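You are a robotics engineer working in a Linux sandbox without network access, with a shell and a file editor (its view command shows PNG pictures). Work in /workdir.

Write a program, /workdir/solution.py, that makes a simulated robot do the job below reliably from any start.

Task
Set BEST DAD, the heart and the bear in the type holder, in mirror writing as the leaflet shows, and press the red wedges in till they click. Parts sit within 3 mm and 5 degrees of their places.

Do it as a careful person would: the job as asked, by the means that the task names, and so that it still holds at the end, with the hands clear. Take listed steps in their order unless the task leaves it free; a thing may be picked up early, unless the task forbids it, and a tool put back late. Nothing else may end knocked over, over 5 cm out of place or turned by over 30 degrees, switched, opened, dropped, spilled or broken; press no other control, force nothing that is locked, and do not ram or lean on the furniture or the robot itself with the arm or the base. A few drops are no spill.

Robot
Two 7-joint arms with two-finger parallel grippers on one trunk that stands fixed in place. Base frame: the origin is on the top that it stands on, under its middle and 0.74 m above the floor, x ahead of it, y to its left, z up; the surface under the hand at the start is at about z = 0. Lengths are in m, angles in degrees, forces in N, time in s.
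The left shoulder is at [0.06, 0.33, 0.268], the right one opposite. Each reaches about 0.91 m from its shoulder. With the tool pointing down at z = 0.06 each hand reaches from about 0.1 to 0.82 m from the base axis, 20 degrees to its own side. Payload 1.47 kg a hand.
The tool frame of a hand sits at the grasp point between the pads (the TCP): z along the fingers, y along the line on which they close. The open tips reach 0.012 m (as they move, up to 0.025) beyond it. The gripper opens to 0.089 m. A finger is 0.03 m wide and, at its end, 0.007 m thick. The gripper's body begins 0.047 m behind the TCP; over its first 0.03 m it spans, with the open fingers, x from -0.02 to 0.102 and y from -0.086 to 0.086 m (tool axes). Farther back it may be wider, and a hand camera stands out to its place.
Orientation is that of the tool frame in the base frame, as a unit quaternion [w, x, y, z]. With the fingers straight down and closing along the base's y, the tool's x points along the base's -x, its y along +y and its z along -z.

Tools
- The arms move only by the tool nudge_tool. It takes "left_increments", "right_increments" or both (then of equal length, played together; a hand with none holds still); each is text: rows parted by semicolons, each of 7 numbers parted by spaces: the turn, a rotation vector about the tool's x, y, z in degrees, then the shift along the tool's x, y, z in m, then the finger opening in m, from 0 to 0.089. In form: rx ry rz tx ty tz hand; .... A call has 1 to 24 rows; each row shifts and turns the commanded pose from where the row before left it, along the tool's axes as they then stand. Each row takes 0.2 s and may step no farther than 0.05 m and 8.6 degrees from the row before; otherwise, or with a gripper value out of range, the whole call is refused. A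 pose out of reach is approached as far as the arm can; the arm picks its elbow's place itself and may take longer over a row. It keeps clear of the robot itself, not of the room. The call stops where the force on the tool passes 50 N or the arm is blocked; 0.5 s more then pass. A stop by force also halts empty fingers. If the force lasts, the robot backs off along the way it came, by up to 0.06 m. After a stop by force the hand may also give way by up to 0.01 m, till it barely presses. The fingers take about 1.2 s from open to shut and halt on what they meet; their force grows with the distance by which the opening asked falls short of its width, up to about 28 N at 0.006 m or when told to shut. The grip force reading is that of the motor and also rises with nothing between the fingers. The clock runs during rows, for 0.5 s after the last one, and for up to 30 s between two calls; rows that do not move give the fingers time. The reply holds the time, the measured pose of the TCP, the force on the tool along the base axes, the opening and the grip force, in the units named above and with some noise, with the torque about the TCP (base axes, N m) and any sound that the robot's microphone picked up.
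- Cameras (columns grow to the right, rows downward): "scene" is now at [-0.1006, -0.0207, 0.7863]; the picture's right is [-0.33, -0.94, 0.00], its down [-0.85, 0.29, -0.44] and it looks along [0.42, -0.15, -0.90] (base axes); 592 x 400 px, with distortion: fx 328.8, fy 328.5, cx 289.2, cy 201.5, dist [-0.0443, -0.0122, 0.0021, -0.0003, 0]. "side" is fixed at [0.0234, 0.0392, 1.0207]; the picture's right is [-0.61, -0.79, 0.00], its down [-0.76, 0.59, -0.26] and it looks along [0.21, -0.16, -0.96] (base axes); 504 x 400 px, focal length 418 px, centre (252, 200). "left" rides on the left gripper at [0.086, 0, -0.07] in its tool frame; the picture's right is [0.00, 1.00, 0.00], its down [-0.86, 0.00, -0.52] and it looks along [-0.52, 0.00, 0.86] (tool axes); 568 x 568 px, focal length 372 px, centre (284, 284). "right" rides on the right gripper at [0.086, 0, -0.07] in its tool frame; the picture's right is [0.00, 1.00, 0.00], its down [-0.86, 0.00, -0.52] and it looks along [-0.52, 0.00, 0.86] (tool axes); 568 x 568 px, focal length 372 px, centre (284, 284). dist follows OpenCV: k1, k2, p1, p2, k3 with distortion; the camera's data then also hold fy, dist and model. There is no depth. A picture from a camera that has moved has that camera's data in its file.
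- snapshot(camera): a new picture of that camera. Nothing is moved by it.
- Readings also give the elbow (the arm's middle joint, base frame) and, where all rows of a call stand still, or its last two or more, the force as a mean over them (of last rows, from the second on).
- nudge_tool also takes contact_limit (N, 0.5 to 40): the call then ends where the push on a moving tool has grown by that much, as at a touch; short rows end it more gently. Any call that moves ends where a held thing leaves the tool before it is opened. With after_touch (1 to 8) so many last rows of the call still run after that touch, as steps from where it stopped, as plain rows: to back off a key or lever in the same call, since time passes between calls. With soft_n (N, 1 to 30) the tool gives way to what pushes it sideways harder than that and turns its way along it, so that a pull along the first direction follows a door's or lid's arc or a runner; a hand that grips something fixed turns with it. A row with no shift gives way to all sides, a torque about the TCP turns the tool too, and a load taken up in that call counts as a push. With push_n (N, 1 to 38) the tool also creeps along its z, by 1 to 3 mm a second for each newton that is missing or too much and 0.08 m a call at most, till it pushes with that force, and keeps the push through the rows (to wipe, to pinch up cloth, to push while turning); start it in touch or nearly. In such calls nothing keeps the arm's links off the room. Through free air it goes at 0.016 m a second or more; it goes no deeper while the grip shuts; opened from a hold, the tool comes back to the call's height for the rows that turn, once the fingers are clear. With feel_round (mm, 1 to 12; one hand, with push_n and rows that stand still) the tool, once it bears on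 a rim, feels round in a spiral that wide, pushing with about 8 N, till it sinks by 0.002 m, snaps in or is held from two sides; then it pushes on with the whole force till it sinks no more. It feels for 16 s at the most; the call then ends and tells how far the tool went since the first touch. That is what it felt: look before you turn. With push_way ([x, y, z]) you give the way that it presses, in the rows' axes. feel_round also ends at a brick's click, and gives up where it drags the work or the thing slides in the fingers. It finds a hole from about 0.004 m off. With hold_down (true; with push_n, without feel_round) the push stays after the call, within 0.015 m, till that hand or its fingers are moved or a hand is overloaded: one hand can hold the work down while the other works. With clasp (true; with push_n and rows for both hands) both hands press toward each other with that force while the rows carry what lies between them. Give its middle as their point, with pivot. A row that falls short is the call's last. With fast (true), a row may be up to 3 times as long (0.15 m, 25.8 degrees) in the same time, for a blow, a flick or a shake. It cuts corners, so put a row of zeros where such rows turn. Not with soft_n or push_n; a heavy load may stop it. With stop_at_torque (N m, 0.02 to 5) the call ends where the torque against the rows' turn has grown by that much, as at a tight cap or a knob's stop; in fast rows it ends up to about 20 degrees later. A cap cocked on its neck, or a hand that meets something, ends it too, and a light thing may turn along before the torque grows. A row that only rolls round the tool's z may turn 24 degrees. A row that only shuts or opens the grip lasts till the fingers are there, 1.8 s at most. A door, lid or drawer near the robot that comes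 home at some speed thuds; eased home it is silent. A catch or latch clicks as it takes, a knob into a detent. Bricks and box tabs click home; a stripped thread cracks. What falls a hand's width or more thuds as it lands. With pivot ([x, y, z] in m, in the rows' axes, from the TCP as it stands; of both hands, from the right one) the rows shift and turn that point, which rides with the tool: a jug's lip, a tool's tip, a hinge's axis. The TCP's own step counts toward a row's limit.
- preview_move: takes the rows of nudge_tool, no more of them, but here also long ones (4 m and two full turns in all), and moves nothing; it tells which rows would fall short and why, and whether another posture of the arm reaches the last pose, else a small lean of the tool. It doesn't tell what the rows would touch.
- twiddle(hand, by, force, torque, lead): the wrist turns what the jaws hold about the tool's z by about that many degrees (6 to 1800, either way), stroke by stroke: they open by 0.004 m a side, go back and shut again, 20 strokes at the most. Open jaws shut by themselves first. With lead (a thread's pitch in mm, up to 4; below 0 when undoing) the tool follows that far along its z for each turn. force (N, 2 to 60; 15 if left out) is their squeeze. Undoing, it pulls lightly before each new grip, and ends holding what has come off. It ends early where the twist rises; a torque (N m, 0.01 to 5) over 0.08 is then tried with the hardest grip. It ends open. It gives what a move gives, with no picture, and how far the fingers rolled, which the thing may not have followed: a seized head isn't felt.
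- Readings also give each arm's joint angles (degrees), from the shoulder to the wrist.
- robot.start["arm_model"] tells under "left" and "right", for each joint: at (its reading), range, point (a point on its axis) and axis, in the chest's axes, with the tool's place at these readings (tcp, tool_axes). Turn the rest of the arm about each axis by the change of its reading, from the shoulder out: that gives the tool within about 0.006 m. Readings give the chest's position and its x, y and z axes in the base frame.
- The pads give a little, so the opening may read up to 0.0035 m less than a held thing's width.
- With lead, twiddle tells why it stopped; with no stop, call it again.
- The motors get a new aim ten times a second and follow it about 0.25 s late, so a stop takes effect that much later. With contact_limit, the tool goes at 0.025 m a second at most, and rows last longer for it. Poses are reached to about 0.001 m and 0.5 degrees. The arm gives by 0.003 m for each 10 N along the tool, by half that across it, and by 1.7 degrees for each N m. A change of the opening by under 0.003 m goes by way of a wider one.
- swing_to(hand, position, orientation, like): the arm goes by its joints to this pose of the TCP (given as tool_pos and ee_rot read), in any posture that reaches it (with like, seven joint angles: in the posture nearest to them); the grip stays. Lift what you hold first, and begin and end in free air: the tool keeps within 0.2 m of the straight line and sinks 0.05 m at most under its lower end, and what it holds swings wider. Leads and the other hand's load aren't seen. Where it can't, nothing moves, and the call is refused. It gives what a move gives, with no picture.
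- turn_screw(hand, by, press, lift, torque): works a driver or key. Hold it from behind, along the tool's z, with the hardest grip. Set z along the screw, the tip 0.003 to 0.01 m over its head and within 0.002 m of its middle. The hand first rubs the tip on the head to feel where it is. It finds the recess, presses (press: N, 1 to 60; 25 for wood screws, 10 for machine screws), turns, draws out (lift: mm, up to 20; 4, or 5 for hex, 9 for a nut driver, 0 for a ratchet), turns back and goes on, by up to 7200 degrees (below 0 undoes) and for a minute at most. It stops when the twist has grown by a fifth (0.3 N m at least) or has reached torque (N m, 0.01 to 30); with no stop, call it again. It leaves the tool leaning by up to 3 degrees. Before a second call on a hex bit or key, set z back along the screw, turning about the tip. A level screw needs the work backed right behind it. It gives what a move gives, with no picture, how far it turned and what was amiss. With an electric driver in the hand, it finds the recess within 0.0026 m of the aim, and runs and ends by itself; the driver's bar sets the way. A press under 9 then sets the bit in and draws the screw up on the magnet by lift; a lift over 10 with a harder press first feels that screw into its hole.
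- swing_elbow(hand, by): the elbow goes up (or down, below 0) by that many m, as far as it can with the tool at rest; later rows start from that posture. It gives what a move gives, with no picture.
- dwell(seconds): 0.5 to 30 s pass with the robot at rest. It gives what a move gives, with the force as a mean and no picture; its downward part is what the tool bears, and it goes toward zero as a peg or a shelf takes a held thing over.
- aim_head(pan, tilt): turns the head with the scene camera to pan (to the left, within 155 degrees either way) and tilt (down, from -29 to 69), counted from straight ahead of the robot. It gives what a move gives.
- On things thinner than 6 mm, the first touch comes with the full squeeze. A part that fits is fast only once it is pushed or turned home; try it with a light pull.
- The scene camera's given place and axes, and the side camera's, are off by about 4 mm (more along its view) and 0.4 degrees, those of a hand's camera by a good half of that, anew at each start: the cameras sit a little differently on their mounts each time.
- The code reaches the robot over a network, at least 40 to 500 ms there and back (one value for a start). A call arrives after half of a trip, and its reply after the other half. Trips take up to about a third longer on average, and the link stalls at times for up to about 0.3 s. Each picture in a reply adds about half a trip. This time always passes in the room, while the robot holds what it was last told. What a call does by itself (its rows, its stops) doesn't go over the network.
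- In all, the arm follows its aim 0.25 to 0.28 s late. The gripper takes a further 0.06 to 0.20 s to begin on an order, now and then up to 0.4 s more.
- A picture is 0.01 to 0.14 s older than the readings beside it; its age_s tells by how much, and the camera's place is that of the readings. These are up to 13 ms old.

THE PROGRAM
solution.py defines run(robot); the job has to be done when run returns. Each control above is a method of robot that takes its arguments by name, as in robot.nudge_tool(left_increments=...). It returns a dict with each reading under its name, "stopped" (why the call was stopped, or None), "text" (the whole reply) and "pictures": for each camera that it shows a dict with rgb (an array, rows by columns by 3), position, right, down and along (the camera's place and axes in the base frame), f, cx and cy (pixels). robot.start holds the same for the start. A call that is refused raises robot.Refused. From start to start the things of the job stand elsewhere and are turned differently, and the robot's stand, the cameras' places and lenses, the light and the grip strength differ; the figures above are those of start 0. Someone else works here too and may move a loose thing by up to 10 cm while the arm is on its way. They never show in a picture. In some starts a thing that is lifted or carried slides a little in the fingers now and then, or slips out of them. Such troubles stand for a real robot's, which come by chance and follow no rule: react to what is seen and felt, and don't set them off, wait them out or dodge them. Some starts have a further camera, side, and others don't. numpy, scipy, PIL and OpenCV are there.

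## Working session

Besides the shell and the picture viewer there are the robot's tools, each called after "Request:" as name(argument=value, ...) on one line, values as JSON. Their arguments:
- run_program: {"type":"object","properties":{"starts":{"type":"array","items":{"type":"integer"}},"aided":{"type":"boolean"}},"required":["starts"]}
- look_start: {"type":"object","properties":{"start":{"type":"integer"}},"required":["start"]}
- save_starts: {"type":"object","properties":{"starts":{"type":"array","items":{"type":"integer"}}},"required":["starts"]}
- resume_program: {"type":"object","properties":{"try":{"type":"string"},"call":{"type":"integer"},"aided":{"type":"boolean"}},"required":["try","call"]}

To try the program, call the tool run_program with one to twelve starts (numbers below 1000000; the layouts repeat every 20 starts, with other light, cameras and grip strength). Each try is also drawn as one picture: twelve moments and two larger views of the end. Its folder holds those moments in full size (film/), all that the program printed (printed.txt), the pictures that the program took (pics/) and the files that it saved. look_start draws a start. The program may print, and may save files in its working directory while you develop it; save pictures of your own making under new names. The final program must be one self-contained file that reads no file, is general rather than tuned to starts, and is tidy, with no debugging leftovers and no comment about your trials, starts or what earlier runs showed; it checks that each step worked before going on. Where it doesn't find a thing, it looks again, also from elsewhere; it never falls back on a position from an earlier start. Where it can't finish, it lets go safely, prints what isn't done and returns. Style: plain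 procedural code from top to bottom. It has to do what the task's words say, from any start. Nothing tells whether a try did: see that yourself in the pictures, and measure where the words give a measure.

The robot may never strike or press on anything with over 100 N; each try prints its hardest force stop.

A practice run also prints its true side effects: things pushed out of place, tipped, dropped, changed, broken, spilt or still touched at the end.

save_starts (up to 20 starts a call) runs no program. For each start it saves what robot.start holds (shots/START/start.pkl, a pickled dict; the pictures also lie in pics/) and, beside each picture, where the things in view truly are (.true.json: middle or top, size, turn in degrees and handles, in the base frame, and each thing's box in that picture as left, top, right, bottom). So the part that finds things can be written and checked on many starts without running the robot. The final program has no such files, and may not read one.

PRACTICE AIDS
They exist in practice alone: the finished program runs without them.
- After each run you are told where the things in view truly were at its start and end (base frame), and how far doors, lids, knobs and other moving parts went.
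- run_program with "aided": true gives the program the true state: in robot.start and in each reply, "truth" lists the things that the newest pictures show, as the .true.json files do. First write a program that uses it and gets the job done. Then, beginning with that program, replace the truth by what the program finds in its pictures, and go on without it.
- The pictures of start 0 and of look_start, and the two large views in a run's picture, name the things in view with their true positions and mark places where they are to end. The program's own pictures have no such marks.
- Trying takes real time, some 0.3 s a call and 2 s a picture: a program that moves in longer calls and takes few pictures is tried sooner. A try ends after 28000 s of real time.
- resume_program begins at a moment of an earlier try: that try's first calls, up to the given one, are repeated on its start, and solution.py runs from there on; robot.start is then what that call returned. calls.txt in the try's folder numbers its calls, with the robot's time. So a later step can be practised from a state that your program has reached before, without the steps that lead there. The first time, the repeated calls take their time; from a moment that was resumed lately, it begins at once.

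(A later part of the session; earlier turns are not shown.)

View /workdir/v/m0.png

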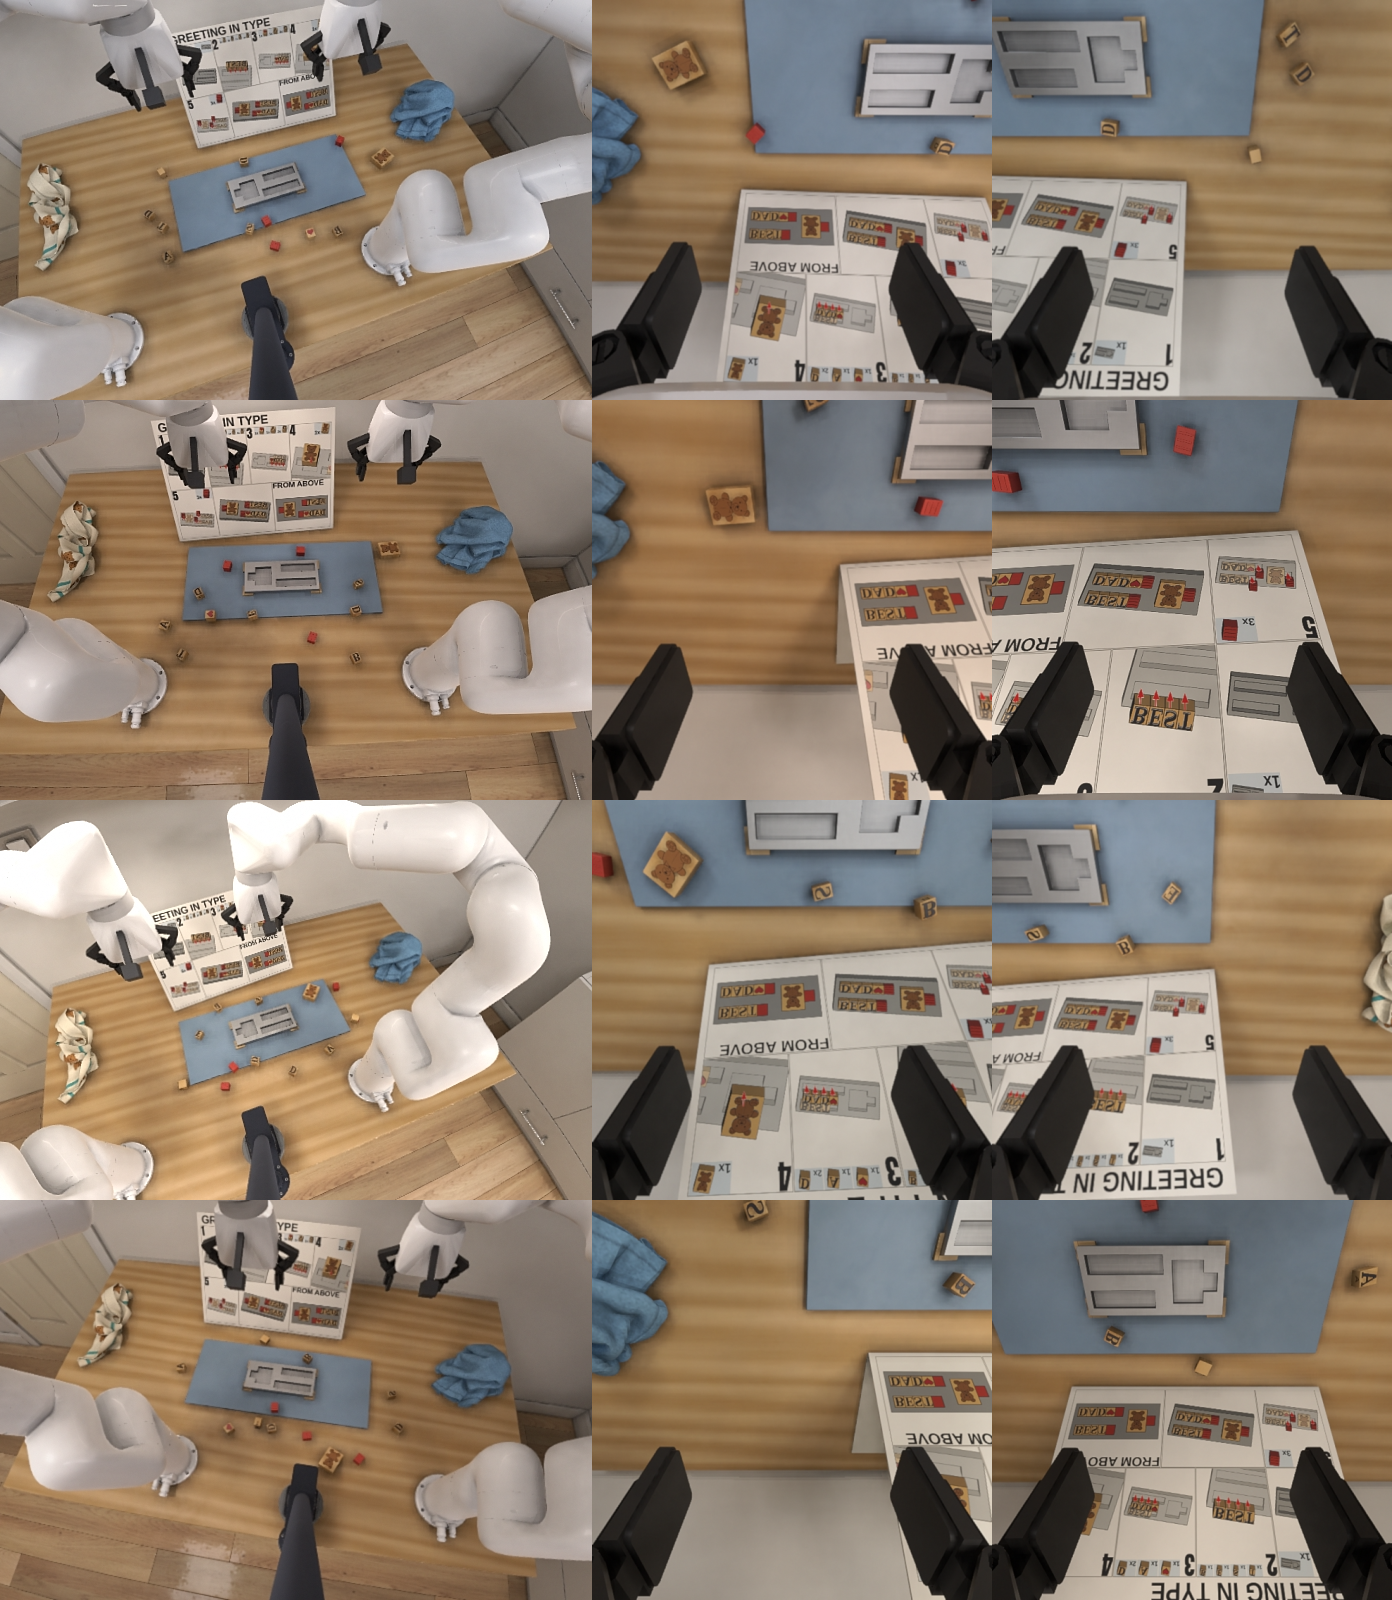

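View /workdir/v/m4.png

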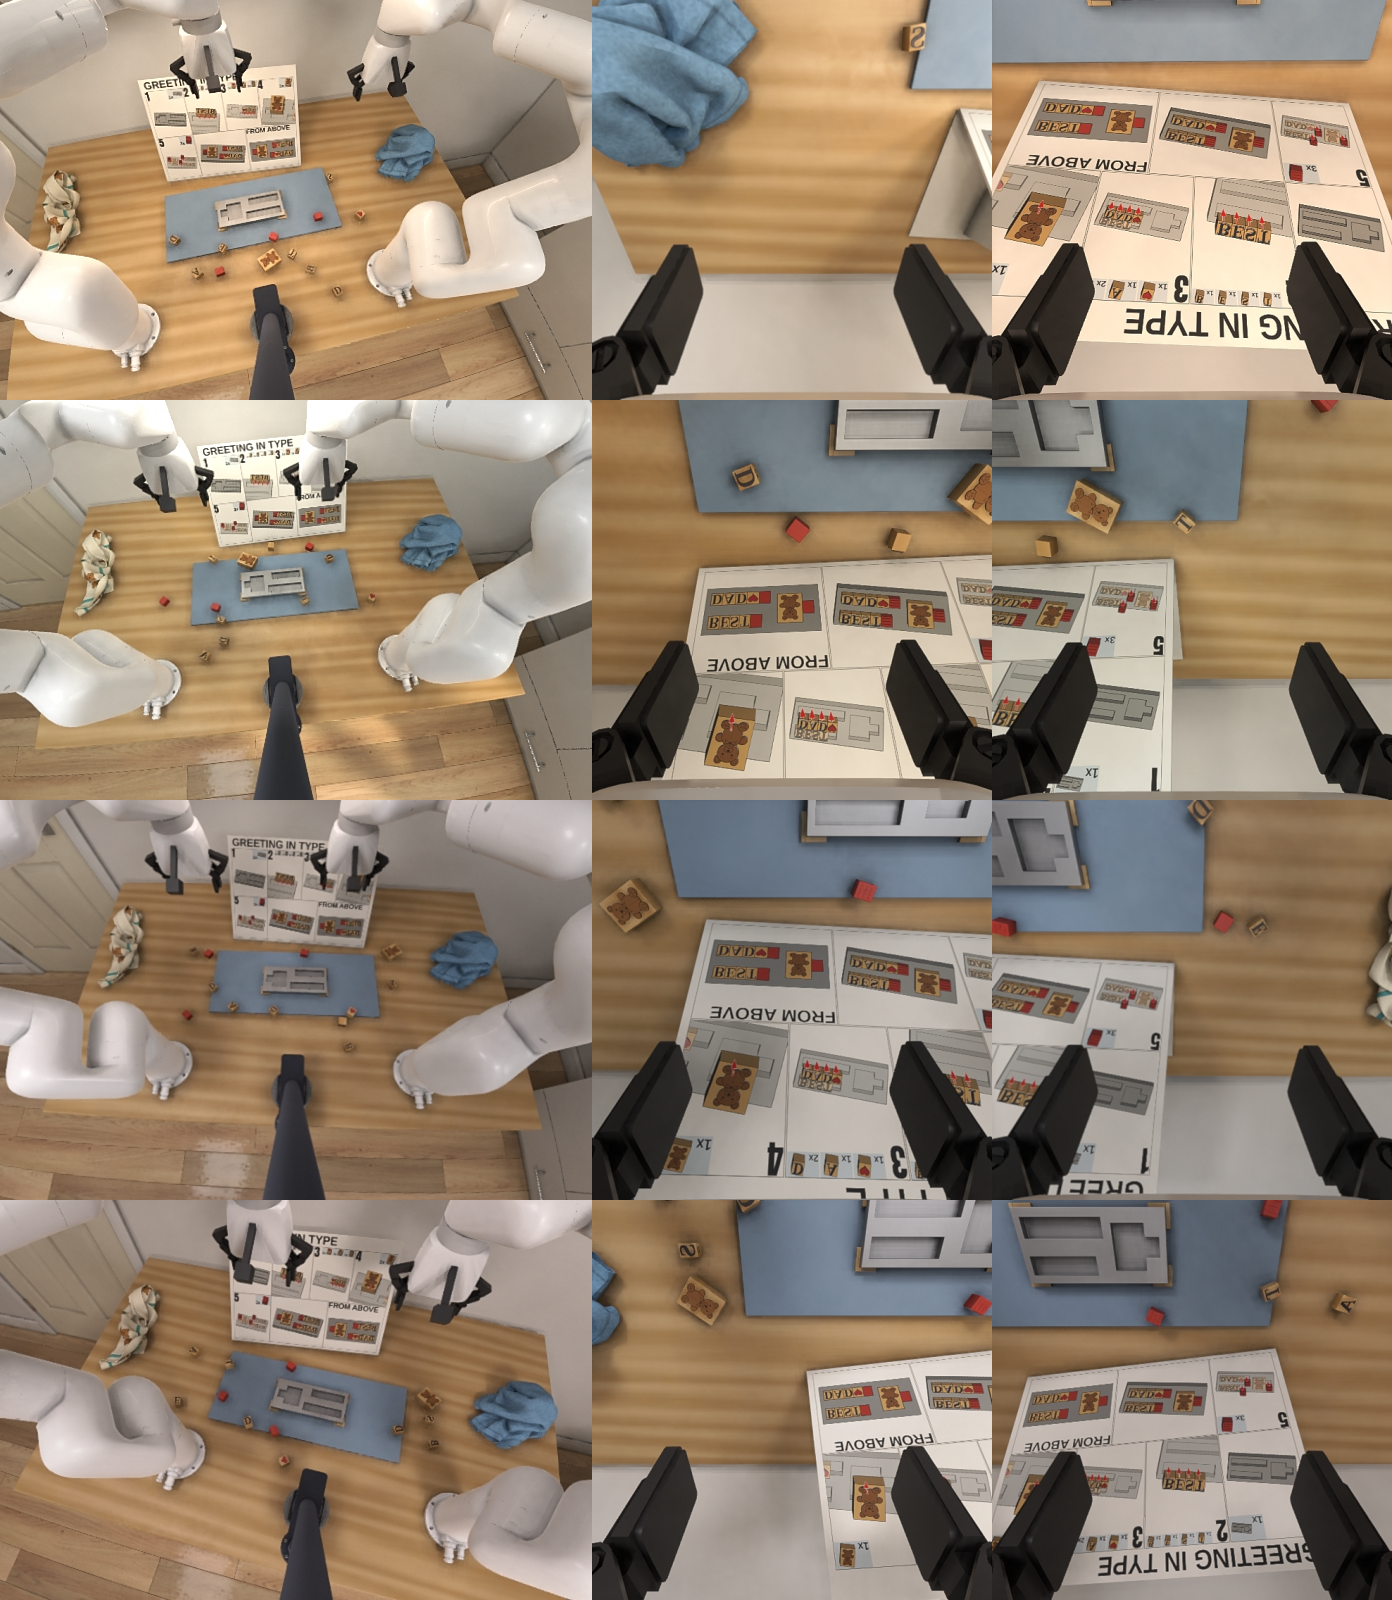

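```bash
cd /workdir; cat > lib.py <<'E'
import numpy as np, cv2, pickle
from scipy.spatial.transform import Rotation as Rot

def qmat(q): return Rot.from_quat([q[1],q[2],q[3],q[0]]).as_matrix()
def mquat(R):
    q=Rot.from_matrix(R).as_quat(); return [q[3],q[0],q[1],q[2]]
DOWN=np.diag([-1.,1,-1])
def rz(d): return Rot.from_euler('z',d,degrees=True).as_matrix()
def ry(d): return Rot.from_euler('y',d,degrees=True).as_matrix()
def rx(d): return Rot.from_euler('x',d,degrees=True).as_matrix()
def tool(yaw=0,pitch=0):
    # pitch>0: fingers lean toward tool +x  (camera looks more straight down)
    return rz(yaw)@DOWN@ry(pitch)
class Arm:
    def __init__(s,robot,side):
        s.r=robot;s.side=side;s.last=robot.start
        s.p=np.array(s.last[side+'_tool_pos']);s.R=qmat(s.last[side+'_ee_rot']);s.w=0.089
    def rows(s,p,R,w,step=0.045,ang=8):
        p=np.array(p,float)
        rv=Rot.from_matrix(s.R.T@R).as_rotvec()
        n=int(max(1,np.ceil(np.linalg.norm(p-s.p)/step),np.ceil(np.degrees(np.linalg.norm(rv))/ang)))
        out=[];Rk=s.R.copy();d=(p-s.p)/n
        for k in range(n):
            t=Rk.T@d
            out.append(list(np.degrees(rv/n))+list(t)+[w])
            Rk=Rk@Rot.from_rotvec(rv/n).as_matrix()
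        return out
    def go(s,p,R=None,w=None,step=0.045,ang=8,**kw):
        R=s.R if R is None else R
        w=s.w if w is None else w
        rows=s.rows(p,R,w,step,ang)
        for i in range(0,len(rows),24):
            txt='; '.join(' '.join('%.5f'%v for v in r) for r in rows[i:i+24])
            s.last=s.r.nudge_tool(**{s.side+'_increments':txt},**kw)
            if s.last['stopped']: break
        s.p=np.array(s.last[s.side+'_tool_pos']);s.R=qmat(s.last[s.side+'_ee_rot']);s.w=w
        print('go',np.round(p,4),'got',s.p,'err',np.round((s.p-p)*1000,1),np.round(np.degrees(Rot.from_matrix(R.T@s.R).as_rotvec()),2),s.last['stopped'],list(s.last['pictures']),s.last['time'])
        return s.last
E
cat lib.py > solution.py; cat >> solution.py <<'E'
def run(robot):
    L=Arm(robot,'left');Rr=Arm(robot,'right')
    shots=[]
    def snap(a,tag):
        r=robot.snapshot(camera=a.side); print(tag,r['text'][:100].replace('\n',' '),list(r.keys()))
        shots.append((tag,r['pictures'][a.side],r.get('truth')))
    r=L.go([0.3,0.35,0.3],tool(0)); print(r['text'])
    # leaflet
    Rr.go([0.40,-0.167,0.20],tool(0,-25)); snap(Rr,'leaf')
    Rr.go([0.45,-0.29,0.07],tool(0,-25)); snap(Rr,'leaf')
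    Rr.go([0.45,-0.167,0.07],tool(0,-25)); snap(Rr,'leaf')
    Rr.go([0.45,-0.04,0.07],tool(0,-25)); snap(Rr,'leaf')
    Rr.go([0.49,-0.07,0.17],tool(0,-25)); snap(Rr,'leaf')
    Rr.go([0.49,-0.24,0.17],tool(0,-25)); snap(Rr,'leaf')
    Rr.go([0.35,-0.1,0.17],tool(0,0)); snap(Rr,'holder')
    Rr.go([0.35,-0.1,0.08],tool(0,0)); snap(Rr,'holder')
    Rr.go([0.37,-0.1,0.08],tool(0,31)); snap(Rr,'holder')
    Rr.go([0.35,-0.06,0.05],tool(0,0)); snap(Rr,'holder')
    Rr.go([0.35,-0.14,0.05],tool(0,0)); snap(Rr,'holder')
    Rr.go([0.32,-0.1,0.06],tool(90,0)); snap(Rr,'holder')
    Rr.go([0.25,-0.05,0.06],tool(0,0)); snap(Rr,'wedge')
    Rr.go([0.25,-0.05,0.06],tool(60,0)); snap(Rr,'wedge')
    pickle.dump(shots,open('shots.pkl','wb'))
E
```

```text
(no output)
```

Request:
run_program(starts=[0], aided=true)

```text
start 0: the program ran to its end; ended at 34 s after 29 calls; force stops 0; side effects: none; picture: runs/002_start0/film.png
truly, at the start (base frame, m): wood type letter middle [0.141, -0.23, 0.011], turned -78.0 degrees; wood type letter middle [0.454, 0.156, 0.011], turned 106.0 degrees; wood type letter middle [0.216, -0.026, 0.02], turned -123.0 degrees; wood type letter middle [0.293, 0.18, 0.011], turned 40.0 degrees; wood type letter middle [0.338, 0.206, 0.011], turned -138.0 degrees; wood type letter middle [0.213, 0.18, 0.011], turned -81.0 degrees; wood type letter middle [0.408, -0.065, 0.02], turned -11.0 degrees; heart block middle [0.158, -0.164, 0.011], turned -90.0 degrees; bear block middle [0.303, -0.434, 0.011], turned -158.0 degrees; locking wedge middle [0.157, -0.072, 0.01], turned 144.0 degrees; locking wedge middle [0.39, -0.341, 0.019], turned -136.0 degrees; locking wedge middle [0.222, -0.071, 0.019], turned 101.0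 degrees; type leaflet middle [0.595, -0.167, 0.133], turned -92.0 degrees; type holder middle [0.32, -0.1, 0.017], turned -90.0 degrees; setting board middle [0.32, -0.1, 0.008], turned -90.0 degrees
truly, at the end (base frame, m): wood type letter middle [0.141, -0.23, 0.011], turned -78.0 degrees; wood type letter middle [0.454, 0.156, 0.011], turned 106.0 degrees; wood type letter middle [0.216, -0.026, 0.02], turned -123.0 degrees; wood type letter middle [0.293, 0.18, 0.011], turned 40.0 degrees; wood type letter middle [0.338, 0.206, 0.011], turned -138.0 degrees; wood type letter middle [0.213, 0.18, 0.011], turned -81.0 degrees; wood type letter middle [0.408, -0.065, 0.02], turned -11.0 degrees; heart block middle [0.158, -0.164, 0.011], turned -90.0 degrees; bear block middle [0.303, -0.434, 0.011], turned -158.0 degrees; locking wedge middle [0.157, -0.072, 0.01], turned 144.0 degrees; locking wedge middle [0.39, -0.341, 0.019], turned -136.0 degrees; locking wedge middle [0.222, -0.071, 0.019], turned 101.0 degrees; type holder middle [0.32, -0.1, 0.017], turned -90.0 degrees; setting board middle [0.32, -0.1, 0.008], turned -90.0 degrees; guest towel middle [0.447, 0.449, 0.023], its own corners [[0.572, 0.478, 0.001], [0.459, 0.491, 0.004], [0.301, 0.506, 0.003], [0.434, 0.407, 0.017]], 18% lying open; type leaflet middle [0.595, -0.167, 0.133], turned -92.0 degrees
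f: [90.0, -360.0]
chest position: [0.0001, 0.0, 0.268]
chest axes: [[1.0, 0.0, 0.0], [0.0, 1.0, 0.0], [0.0, 0.0, 1.0]]
head pan, tilt: [-19.2, 63.7]
go [ 0.4   -0.167  0.2  ] got [ 0.4006 -0.166   0.199 ] err [ 0.6  1.  -1. ] [0.16 0.18 0.2 ] None [] 3.6
leaf taken ['stopped', 'text', 'taken', 'truth', 'pictures']
go [ 0.45 -0.29  0.07] got [ 0.4493 -0.2907  0.0717] err [-0.7 -0.7  1.7] [-0.19 -0.18 -0.31] None [] 5.8
leaf taken ['stopped', 'text', 'taken', 'truth', 'pictures']
go [ 0.45  -0.167  0.07 ] got [ 0.4508 -0.1666  0.0691] err [ 0.8  0.4 -0.9] [ 0.02 -0.07  0.11] None [] 8.3
leaf taken ['stopped', 'text', 'taken', 'truth', 'pictures']
go [ 0.45 -0.04  0.07] got [ 0.4499 -0.0408  0.0689] err [-0.1 -0.8 -1.1] [0.25 0.04 0.06] None [] 10.0
leaf taken ['stopped', 'text', 'taken', 'truth', 'pictures']
go [ 0.49 -0.07  0.17] got [ 0.4903 -0.0691  0.1711] err [0.3 0.9 1.1] [-0.11 -0.07  0.02] None [] 12.6
leaf taken ['stopped', 'text', 'taken', 'truth', 'pictures']
go [ 0.49 -0.24  0.17] got [ 0.4902 -0.2397  0.1689] err [ 0.2  0.3 -1.1] [-0.22 -0.07  0.05] None [] 14.6
leaf taken ['stopped', 'text', 'taken', 'truth', 'pictures']
go [ 0.35 -0.1   0.17] got [ 0.3488 -0.1005  0.1708] err [-1.2 -0.5  0.8] [ 0.34  0.11 -0.11] None [] 16.7
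holder taken ['stopped', 'text', 'taken', 'truth', 'pictures']
go [ 0.35 -0.1   0.08] got [ 0.3524 -0.0997  0.0801] err [2.4 0.3 0.1] [-0.11  0.34 -0.11] None [] 18.3
holder taken ['stopped', 'text', 'taken', 'truth', 'pictures']
go [ 0.37 -0.1   0.08] got [ 0.3686 -0.1007  0.0801] err [-1.4 -0.7  0.1] [ 0.03 -0.26 -0.11] None [] 20.3
holder taken ['stopped', 'text', 'taken', 'truth', 'pictures']
go [ 0.35 -0.06  0.05] got [ 0.3505 -0.0604  0.0498] err [ 0.5 -0.4 -0.2] [0.   0.11 0.34] None [] 22.1
holder taken ['stopped', 'text', 'taken', 'truth', 'pictures']
go [ 0.35 -0.14  0.05] got [ 0.348  -0.1398  0.0506] err [-2.   0.2  0.6] [-0.23 -0.23  0.  ] None [] 23.6
holder taken ['stopped', 'text', 'taken', 'truth', 'pictures']
go [ 0.32 -0.1   0.06] got [ 0.3223 -0.1001  0.0595] err [ 2.3 -0.1 -0.5] [0.   0.16 0.16] None [] 27.3
holder taken ['stopped', 'text', 'taken', 'truth', 'pictures']
go [ 0.25 -0.05  0.06] got [ 0.2488 -0.0491  0.0607] err [-1.2  0.9  0.7] [ 0.11 -0.11 -0.11] None [] 30.8
wedge taken ['stopped', 'text', 'taken', 'truth', 'pictures']
go [ 0.25 -0.05  0.06] got [ 0.2507 -0.0507  0.0593] err [ 0.7 -0.7 -0.7] [-0.31  0.08 -0.26] None [] 33.5
wedge taken ['stopped', 'text', 'taken', 'truth', 'pictures']
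```

```bash
cd /workdir; ls runs/002_start0 runs/002_start0/pics; head -30 runs/002_start0/printed.txt; cat runs/002_start0/calls.txt | cut -c1-200 | head; python3 -c "
import pickle,cv2,numpy as np
S=pickle.load(open('runs/002_start0/shots.pkl','rb'))
im=[s[1]['rgb'][::-1,::-1,::-1] for s in S]
cv2.imwrite('v/a.png',np.vstack([np.hstack(im[:3]),np.hstack(im[3:6])]))
im=[s[1]['rgb'][...,::-1] for s in S]
cv2.imwrite('v/b.png',np.vstack([np.hstack(im[7:10]),np.hstack(im[10:13])]))
"
```

```text
runs/002_start0:
calls.txt
film
film.png
pics
printed.txt
shots.pkl
solution.py

runs/002_start0/pics:
000_left.json
000_left.png
000_right.json
000_right.png
000_scene.json
000_scene.png
000_side.json
000_side.png
003_right.json
003_right.png
006_right.json
006_right.png
008_right.json
008_right.png
010_right.json
010_right.png
013_right.json
013_right.png
015_right.json
015_right.png
017_right.json
017_right.png
020_right.json
020_right.png
022_right.json
022_right.png
024_right.json
024_right.png
027_right.json
027_right.png
029_right.json
029_right.png
032_right.json
032_right.png
034_right.json
034_right.png
go [0.3  0.35 0.3 ] got [0.2998 0.35   0.2985] err [-0.2  0.  -1.5] [ 0.46 -0.11  0.  ] None [] 2.1
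time: 2.1
left_tool_pos: [0.2998, 0.35, 0.2985]
left_ee_rot: [0.001, 0.0, 1.0, -0.004]
left_force: [-0.3, 0.3, -0.1]
left_torque: [0.01, 0.01, -0.04]
left_width: 0.0888
left_grip_force: 0.2
left_joint angles: [28.1, -53.2, -21.2, 143.3, -16.4, 87.8, -164.4]
left_elbow: [-0.1168, 0.4409, 0.4842]
right_tool_pos: [0.364, -0.2861, 0.3211]
right_ee_rot: [0.001, 0.0, 1.0, -0.001]
right_force: [-0.6, 0.5, 0.8]
right_torque: [-0.04, 0.01, -0.02]
right_width: 0.0889
right_grip_force: 0.0
right_joint angles: [70.2, -50.1, -39.8, 130.0, -29.5, 92.2, -139.2]
right_elbow: [0.0237, -0.5282, 0.4887]
left joints allow a turn about the tool's z of: [90.0, -360.0]
chest position: [0.0001, 0.0, 0.268]
chest axes: [[1.0, 0.0, 0.0], [0.0, 1.0, 0.0], [0.0, 0.0, 1.0]]
head pan, tilt: [-19.2, 63.7]
go [ 0.4   -0.167  0.2  ] got [ 0.4006 -0.166   0.199 ] err [ 0.6  1.  -1. ] [0.16 0.18 0.2 ] None [] 3.6
leaf taken ['stopped', 'text', 'taken', 'truth', 'pictures']
go [ 0.45 -0.29  0.07] got [ 0.4493 -0.2907  0.0717] err [-0.7 -0.7  1.7] [-0.19 -0.18 -0.31] None [] 5.8
leaf taken ['stopped', 'text', 'taken', 'truth', 'pictures']
go [ 0.45  -0.167  0.07 ] got [ 0.4508 -0.1666  0.0691] err [ 0.8  0.4 -0.9] [ 0.02 -0.07  0.11] None [] 8.3
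leaf taken ['stopped', 'text', 'taken', 'truth', 'pictures']
go [ 0.45 -0.04  0.07] got [ 0.4499 -0.0408  0.0689] err [-0.1 -0.8 -1.1] [0.25 0.04 0.06] None [] 10.0
leaf taken ['stopped', 'text', 'taken', 'truth', 'pictures']
1 2.1 s nudge_tool
2 3.6 s nudge_tool
3 3.9 s snapshot
4 5.8 s nudge_tool
5 6.1 s snapshot
6 8.3 s nudge_tool
7 8.5 s snapshot
8 10.0 s nudge_tool
9 10.2 s snapshot
10 12.6 s nudge_tool
```

View /workdir/v/a.png

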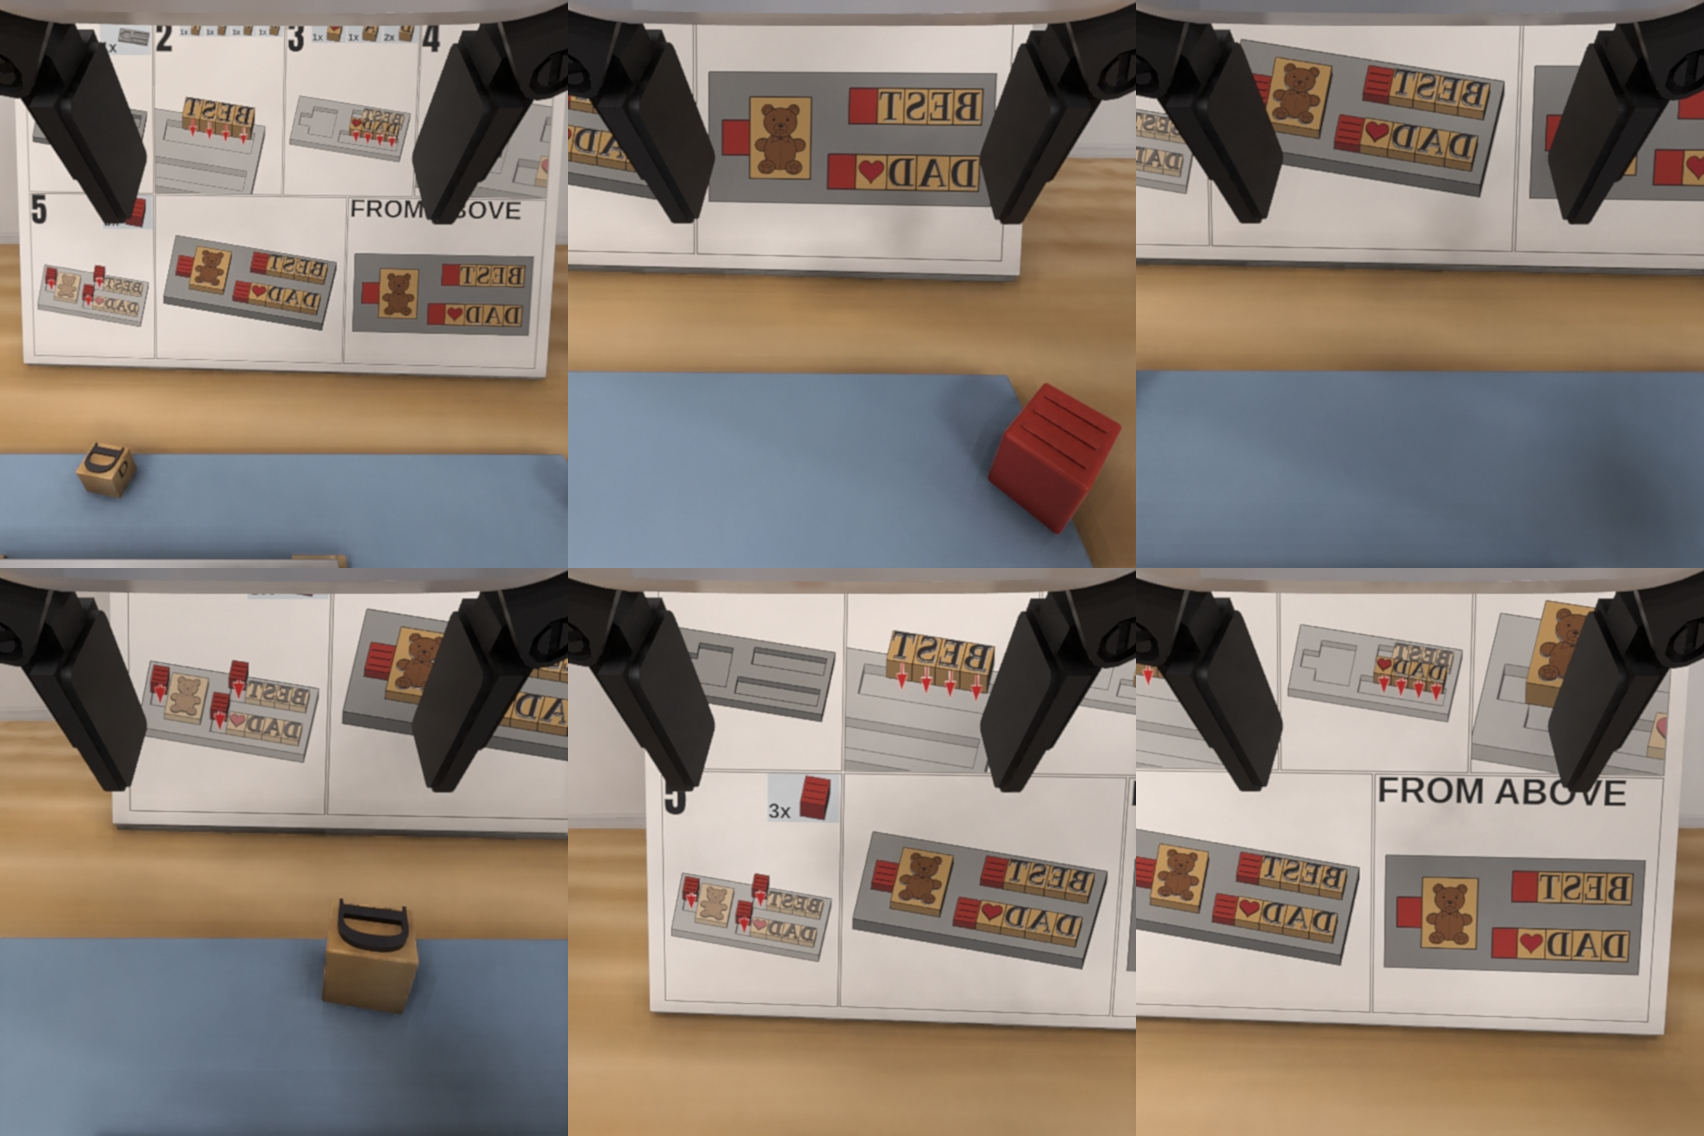

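View /workdir/v/b.png

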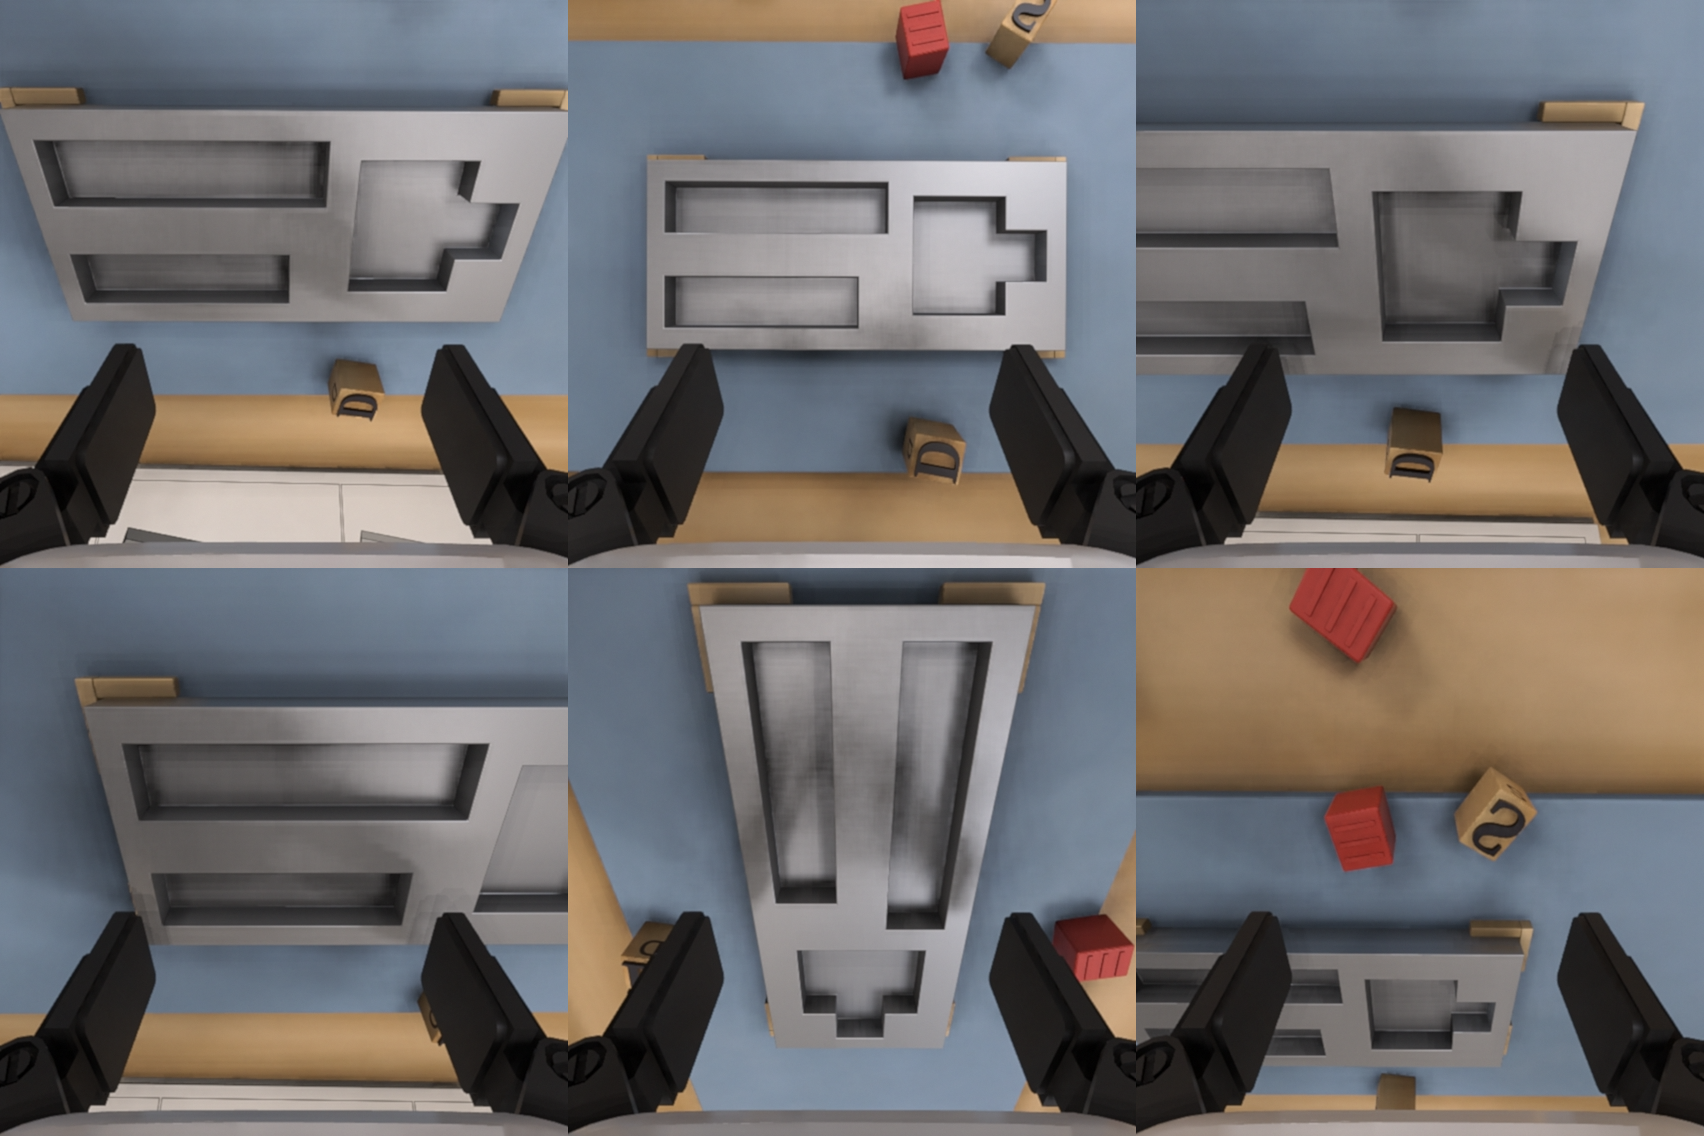

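View /workdir/runs/002_start0/film.png

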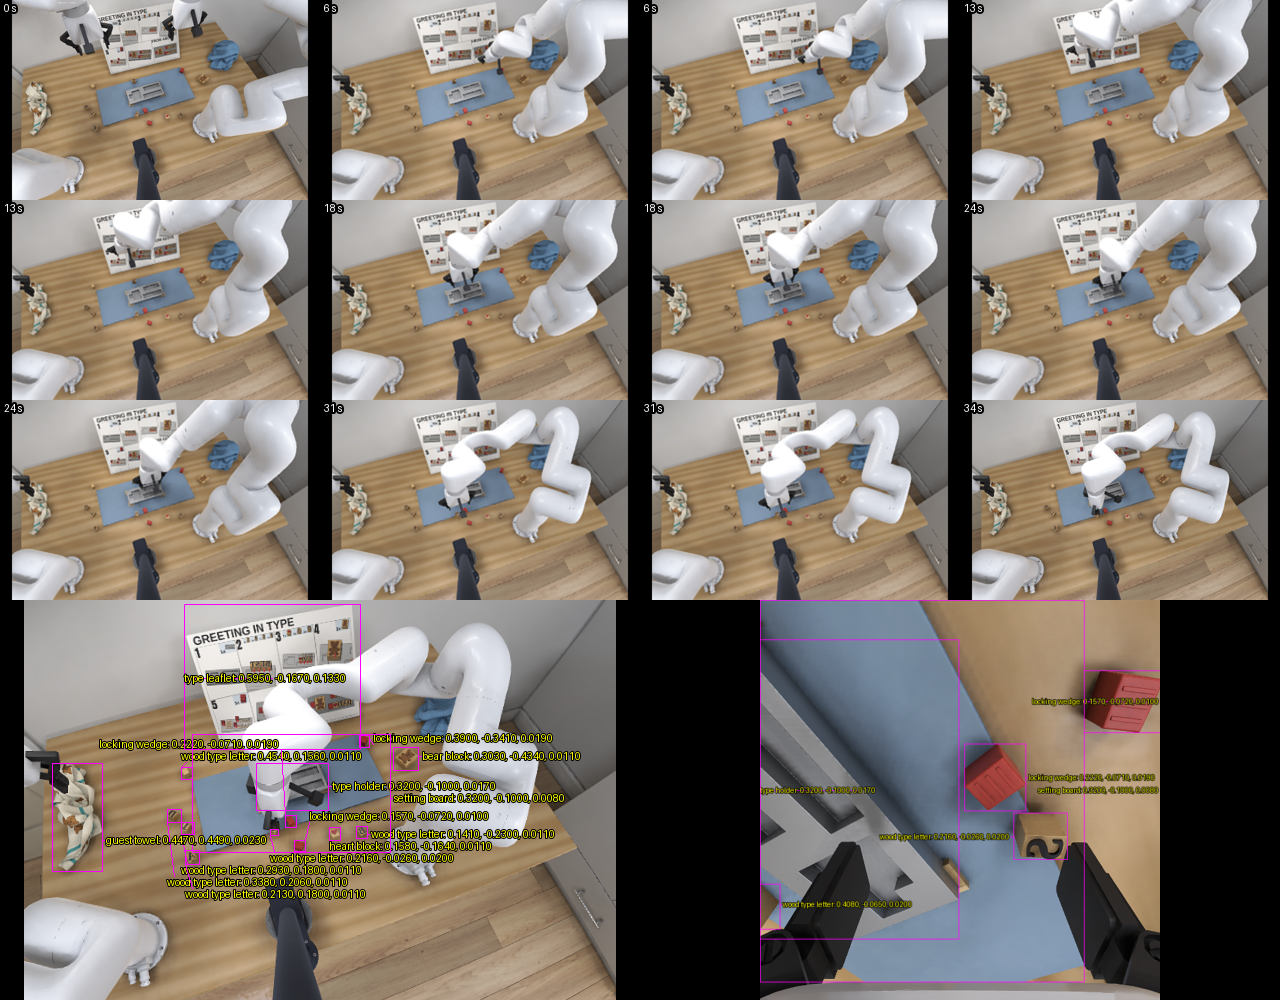

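```bash
cd /workdir; python3 - <<'E'
s=open('lib.py').read()
s=s.replace("""        s.p=np.array(s.last[s.side+'_tool_pos']);s.R=qmat(s.last[s.side+'_ee_rot']);s.w=w
        print('go',np.round(p,4),'got',s.p,'err',np.round((s.p-p)*1000,1),np.round(np.degrees(Rot.from_matrix(R.T@s.R).as_rotvec()),2),s.last['stopped'],list(s.last['pictures']),s.last['time'])
""","""        s.mp=np.array(s.last[s.side+'_tool_pos']);s.mR=qmat(s.last[s.side+'_ee_rot']);s.w=w
        if s.last['stopped']: s.p,s.R=s.mp.copy(),s.mR.copy()
        else: s.p,s.R=np.array(p,float),R
        print('go',np.round(p,4),'err',np.round((s.mp-p)*1000,1),np.round(np.degrees(Rot.from_matrix(R.T@s.mR).as_rotvec()),2),'w',s.last[s.side+'_width'],s.last[s.side+'_grip_force'],'F',s.last[s.side+'_force'],s.last['stopped'],s.last['time'])
""")
open('lib.py','w').write(s)
E
cat lib.py > solution.py; cat >> solution.py <<'E'
def run(robot):
    L=Arm(robot,'left');A=Arm(robot,'right')
    shots=[]
    def snap(a,tag):
        r=robot.snapshot(camera=a.side)
        shots.append((tag,r['pictures'][a.side],a.last[a.side+'_tool_pos'],a.last[a.side+'_ee_rot'],a.last[a.side+'_width']))
    r=L.go([0.3,0.35,0.3],tool(0))
    for k in range(2):
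        A.go([0.32,-0.1,0.10],tool(0))
        A.go([0.32,-0.25,0.10],tool(0))
        A.go([0.25,-0.25,0.10],tool(0))
    A.go([0.32,-0.25,0.10],tool(0))
    for k in range(3): A.go(A.p)
    for k in range(5): A.go(A.p+[0.0003,0,0])
    for k in range(5): A.go(A.p+[-0.0003,0,0])
    for k in range(5): A.go(A.p+[0,0.0005,0])
    for k in range(5): A.go(A.p+[0,0,-0.005])
    for w in (0.089,0.06,0.04,0.03,0.022,0.015,0.0):
        A.go([0.32,-0.26,0.045],tool(0),w); A.go(A.p); A.go(A.p)
        snap(A,'w')
        r=A.go([0.32,-0.26,0.01],contact_limit=3,step=0.002)
        print(A.mp)
        if w==0: print(r['text'])
        A.go(A.p)
        A.go(A.p+[0,0,0.01])
    A.go([0.32,-0.26,0.1],tool(0),0.089)
    for yaw in (0,45,90,135,90,0,-45,-90,-135,-180):
        A.go(np.array([0.32,-0.1,0.10])+rz(yaw)@[0.03,0,0],tool(yaw)); snap(A,'holder'); print(A.last['right_joint angles'])
    A.go([0.32,-0.1,0.10],tool(-90))
    pickle.dump(shots,open('shots.pkl','wb'))
E
```

```text
(no output)
```

Request:
run_program(starts=[0])

```text
start 0: the program ran to its end; ended at 122 s after 102 calls; force stops 0; side effects: none; picture: runs/003_start0/film.png
truly, at the start (base frame, m): wood type letter middle [0.141, -0.23, 0.011], turned -78.0 degrees; wood type letter middle [0.454, 0.156, 0.011], turned 106.0 degrees; wood type letter middle [0.216, -0.026, 0.02], turned -123.0 degrees; wood type letter middle [0.293, 0.18, 0.011], turned 40.0 degrees; wood type letter middle [0.338, 0.206, 0.011], turned -138.0 degrees; wood type letter middle [0.213, 0.18, 0.011], turned -81.0 degrees; wood type letter middle [0.408, -0.065, 0.02], turned -11.0 degrees; heart block middle [0.158, -0.164, 0.011], turned -90.0 degrees; bear block middle [0.303, -0.434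, 0.011], turned -158.0 degrees; locking wedge middle [0.157, -0.072, 0.01], turned 144.0 degrees; locking wedge middle [0.39, -0.341, 0.019], turned -136.0 degrees; locking wedge middle [0.222, -0.071, 0.019], turned 101.0 degrees; type leaflet middle [0.595, -0.167, 0.133], turned -92.0 degrees; type holder middle [0.32, -0.1, 0.017], turned -90.0 degrees; setting board middle [0.32, -0.1, 0.008], turned -90.0 degrees
truly, at the end (base frame, m): wood type letter middle [0.141, -0.23, 0.011], turned -78.0 degrees; wood type letter middle [0.454, 0.156, 0.011], turned 106.0 degrees; wood type letter middle [0.216, -0.026, 0.02], turned -123.0 degrees; wood type letter middle [0.293, 0.18, 0.011], turned 40.0 degrees; wood type letter middle [0.338, 0.206, 0.011], turned -138.0 degrees; wood type letter middle [0.213, 0.18, 0.011], turned -81.0 degrees; wood type letter middle [0.408, -0.065, 0.02], turned -11.0 degrees; heart block middle [0.158, -0.164, 0.011], turned -90.0 degrees; bear block middle [0.303, -0.434, 0.011], turned -158.0 degrees; locking wedge middle [0.157, -0.072, 0.01], turned 144.0 degrees; locking wedge middle [0.39, -0.341, 0.019], turned -136.0 degrees; locking wedge middle [0.222, -0.071, 0.019], turned 101.0 degrees; type holder middle [0.32, -0.1, 0.017], turned -90.0 degrees; setting board middle [0.32, -0.1, 0.008], turned -90.0 degrees; type leaflet middle [0.595, -0.167, 0.133], turned -92.0 degrees; guest towel middle [0.447, 0.449, 0.023], its own corners [[0.572, 0.478, 0.001], [0.459, 0.491, 0.004], [0.301, 0.506, 0.003], [0.434, 0.407, 0.017]], 18% lying open
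 0.0
right_grip_force: 22.4
right_joint angles: [69.0, -22.6, -65.0, 166.9, -43.6, 30.3, -134.8]
right_elbow: [0.0712, -0.4338, 0.5462]
right joints allow a turn about the tool's z of: [340.0, -60.0]
chest position: [0.0001, 0.0, 0.268]
chest axes: [[1.0, 0.0, 0.0], [0.0, 1.0, 0.0], [0.0, 0.0, 1.0]]
head pan, tilt: [-19.2, 63.7]
stopped in row 8 (right hand): the force on the tool changed by as much as was asked; the commanded pose now lies on the row's line, as far along as the tool got
go [ 0.3199 -0.2594  0.0333] err [-0.1 -0.1  0. ] [0. 0. 0.] w 0.0 21.8 F [-0.2, 0.1, 0.5] None 91.8
go [ 0.3199 -0.2594  0.0433] err [-0.5 -0.4 -0.5] [0. 0. 0.] w 0.0 22.2 F [-0.4, -1.2, 0.6] None 92.7
go [ 0.32 -0.26  0.1 ] err [-0.5 -0.7  0.4] [-0.23  0.11  0.  ] w 0.0511 0.1 F [-0.7, -0.7, -0.5] None 94.0
go [ 0.35 -0.1   0.1 ] err [ 0.4 -1.1  0.1] [0.11 0.23 0.11] w 0.0888 0.0 F [-0.5, 0.2, -0.7] None 96.3
[91.5, -10.7, -54.0, 147.2, -13.5, 40.2, -131.5]
go [ 0.3412 -0.0788  0.1   ] err [-0.1 -1.3  0.2] [0.17 0.19 0.33] w 0.0888 0.1 F [0.2, -0.2, -0.2] None 98.7
[102.3, -10.6, -61.3, 145.9, -14.7, 40.4, -171.9]
go [ 0.32 -0.07  0.1 ] err [ 0.  -0.2  0.6] [ 0.  0. -0.] w 0.0888 0.0 F [-1.4, 0.5, 0.5] None 101.7
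[132.9, -69.0, -79.8, 141.8, -69.1, 79.7, -175.3]
go [ 0.2988 -0.0788  0.1   ] err [16.6  7.3  0.6] [-0.41 -0.08 37.87] w 0.0888 0.1 F [0.2, -0.5, 0.6] None 103.4
[146.1, -115.7, -67.7, 140.7, -90.3, 123.4, -175.4]
go [ 0.32 -0.07  0.1 ] err [17.9 -8.   0.6] [-0.08  0.08 38.05] w 0.0888 0.0 F [-0.8, 0.2, 0.4] None 105.8
[137.8, -95.9, -74.7, 138.9, -82.1, 104.5, -135.0]
go [ 0.35 -0.1   0.1 ] err [ -7.1 -20.1   0.3] [ 0.12 -0.12 38.07] w 0.0888 0.0 F [-1.4, -1.0, 0.0] None 109.4
[127.7, -92.5, -75.0, 143.4, -79.4, 101.1, -50.2]
go [ 0.3412 -0.1212  0.1   ] err [-18.5 -10.1   1.2] [ 0.06 -0.15 38.11] w 0.0888 0.1 F [-0.2, -0.4, 0.7] None 111.6
[123.6, -89.7, -74.6, 147.8, -76.7, 98.1, -4.6]
go [ 0.32 -0.13  0.1 ] err [-19.    5.1   1. ] [-0.25 -0.25 37.9 ] w 0.0888 0.0 F [0.3, -0.3, -0.7] None 113.9
[123.3, -84.8, -74.4, 150.4, -74.0, 93.5, 42.8]
go [ 0.2988 -0.1212  0.1   ] err [-9.2 16.   0.5] [-0.04  0.11 37.78] w 0.0888 0.1 F [0.3, 0.2, -0.1] None 116.2
[126.2, -79.4, -75.3, 150.0, -72.1, 88.0, 90.1]
go [ 0.29 -0.1   0.1 ] err [ 5.8 17.2  0.4] [-0.35 -0.12 37.92] w 0.0888 0.2 F [0.1, -0.5, 0.0] None 118.6
[130.5, -72.3, -77.3, 146.2, -69.5, 82.4, 135.3]
go [ 0.32 -0.1   0.1 ] err [-0.6 -1.8  0.9] [ 0.25 -0.08 37.64] w 0.0888 0.1 F [0.5, -0.3, 0.0] None 122.1
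```

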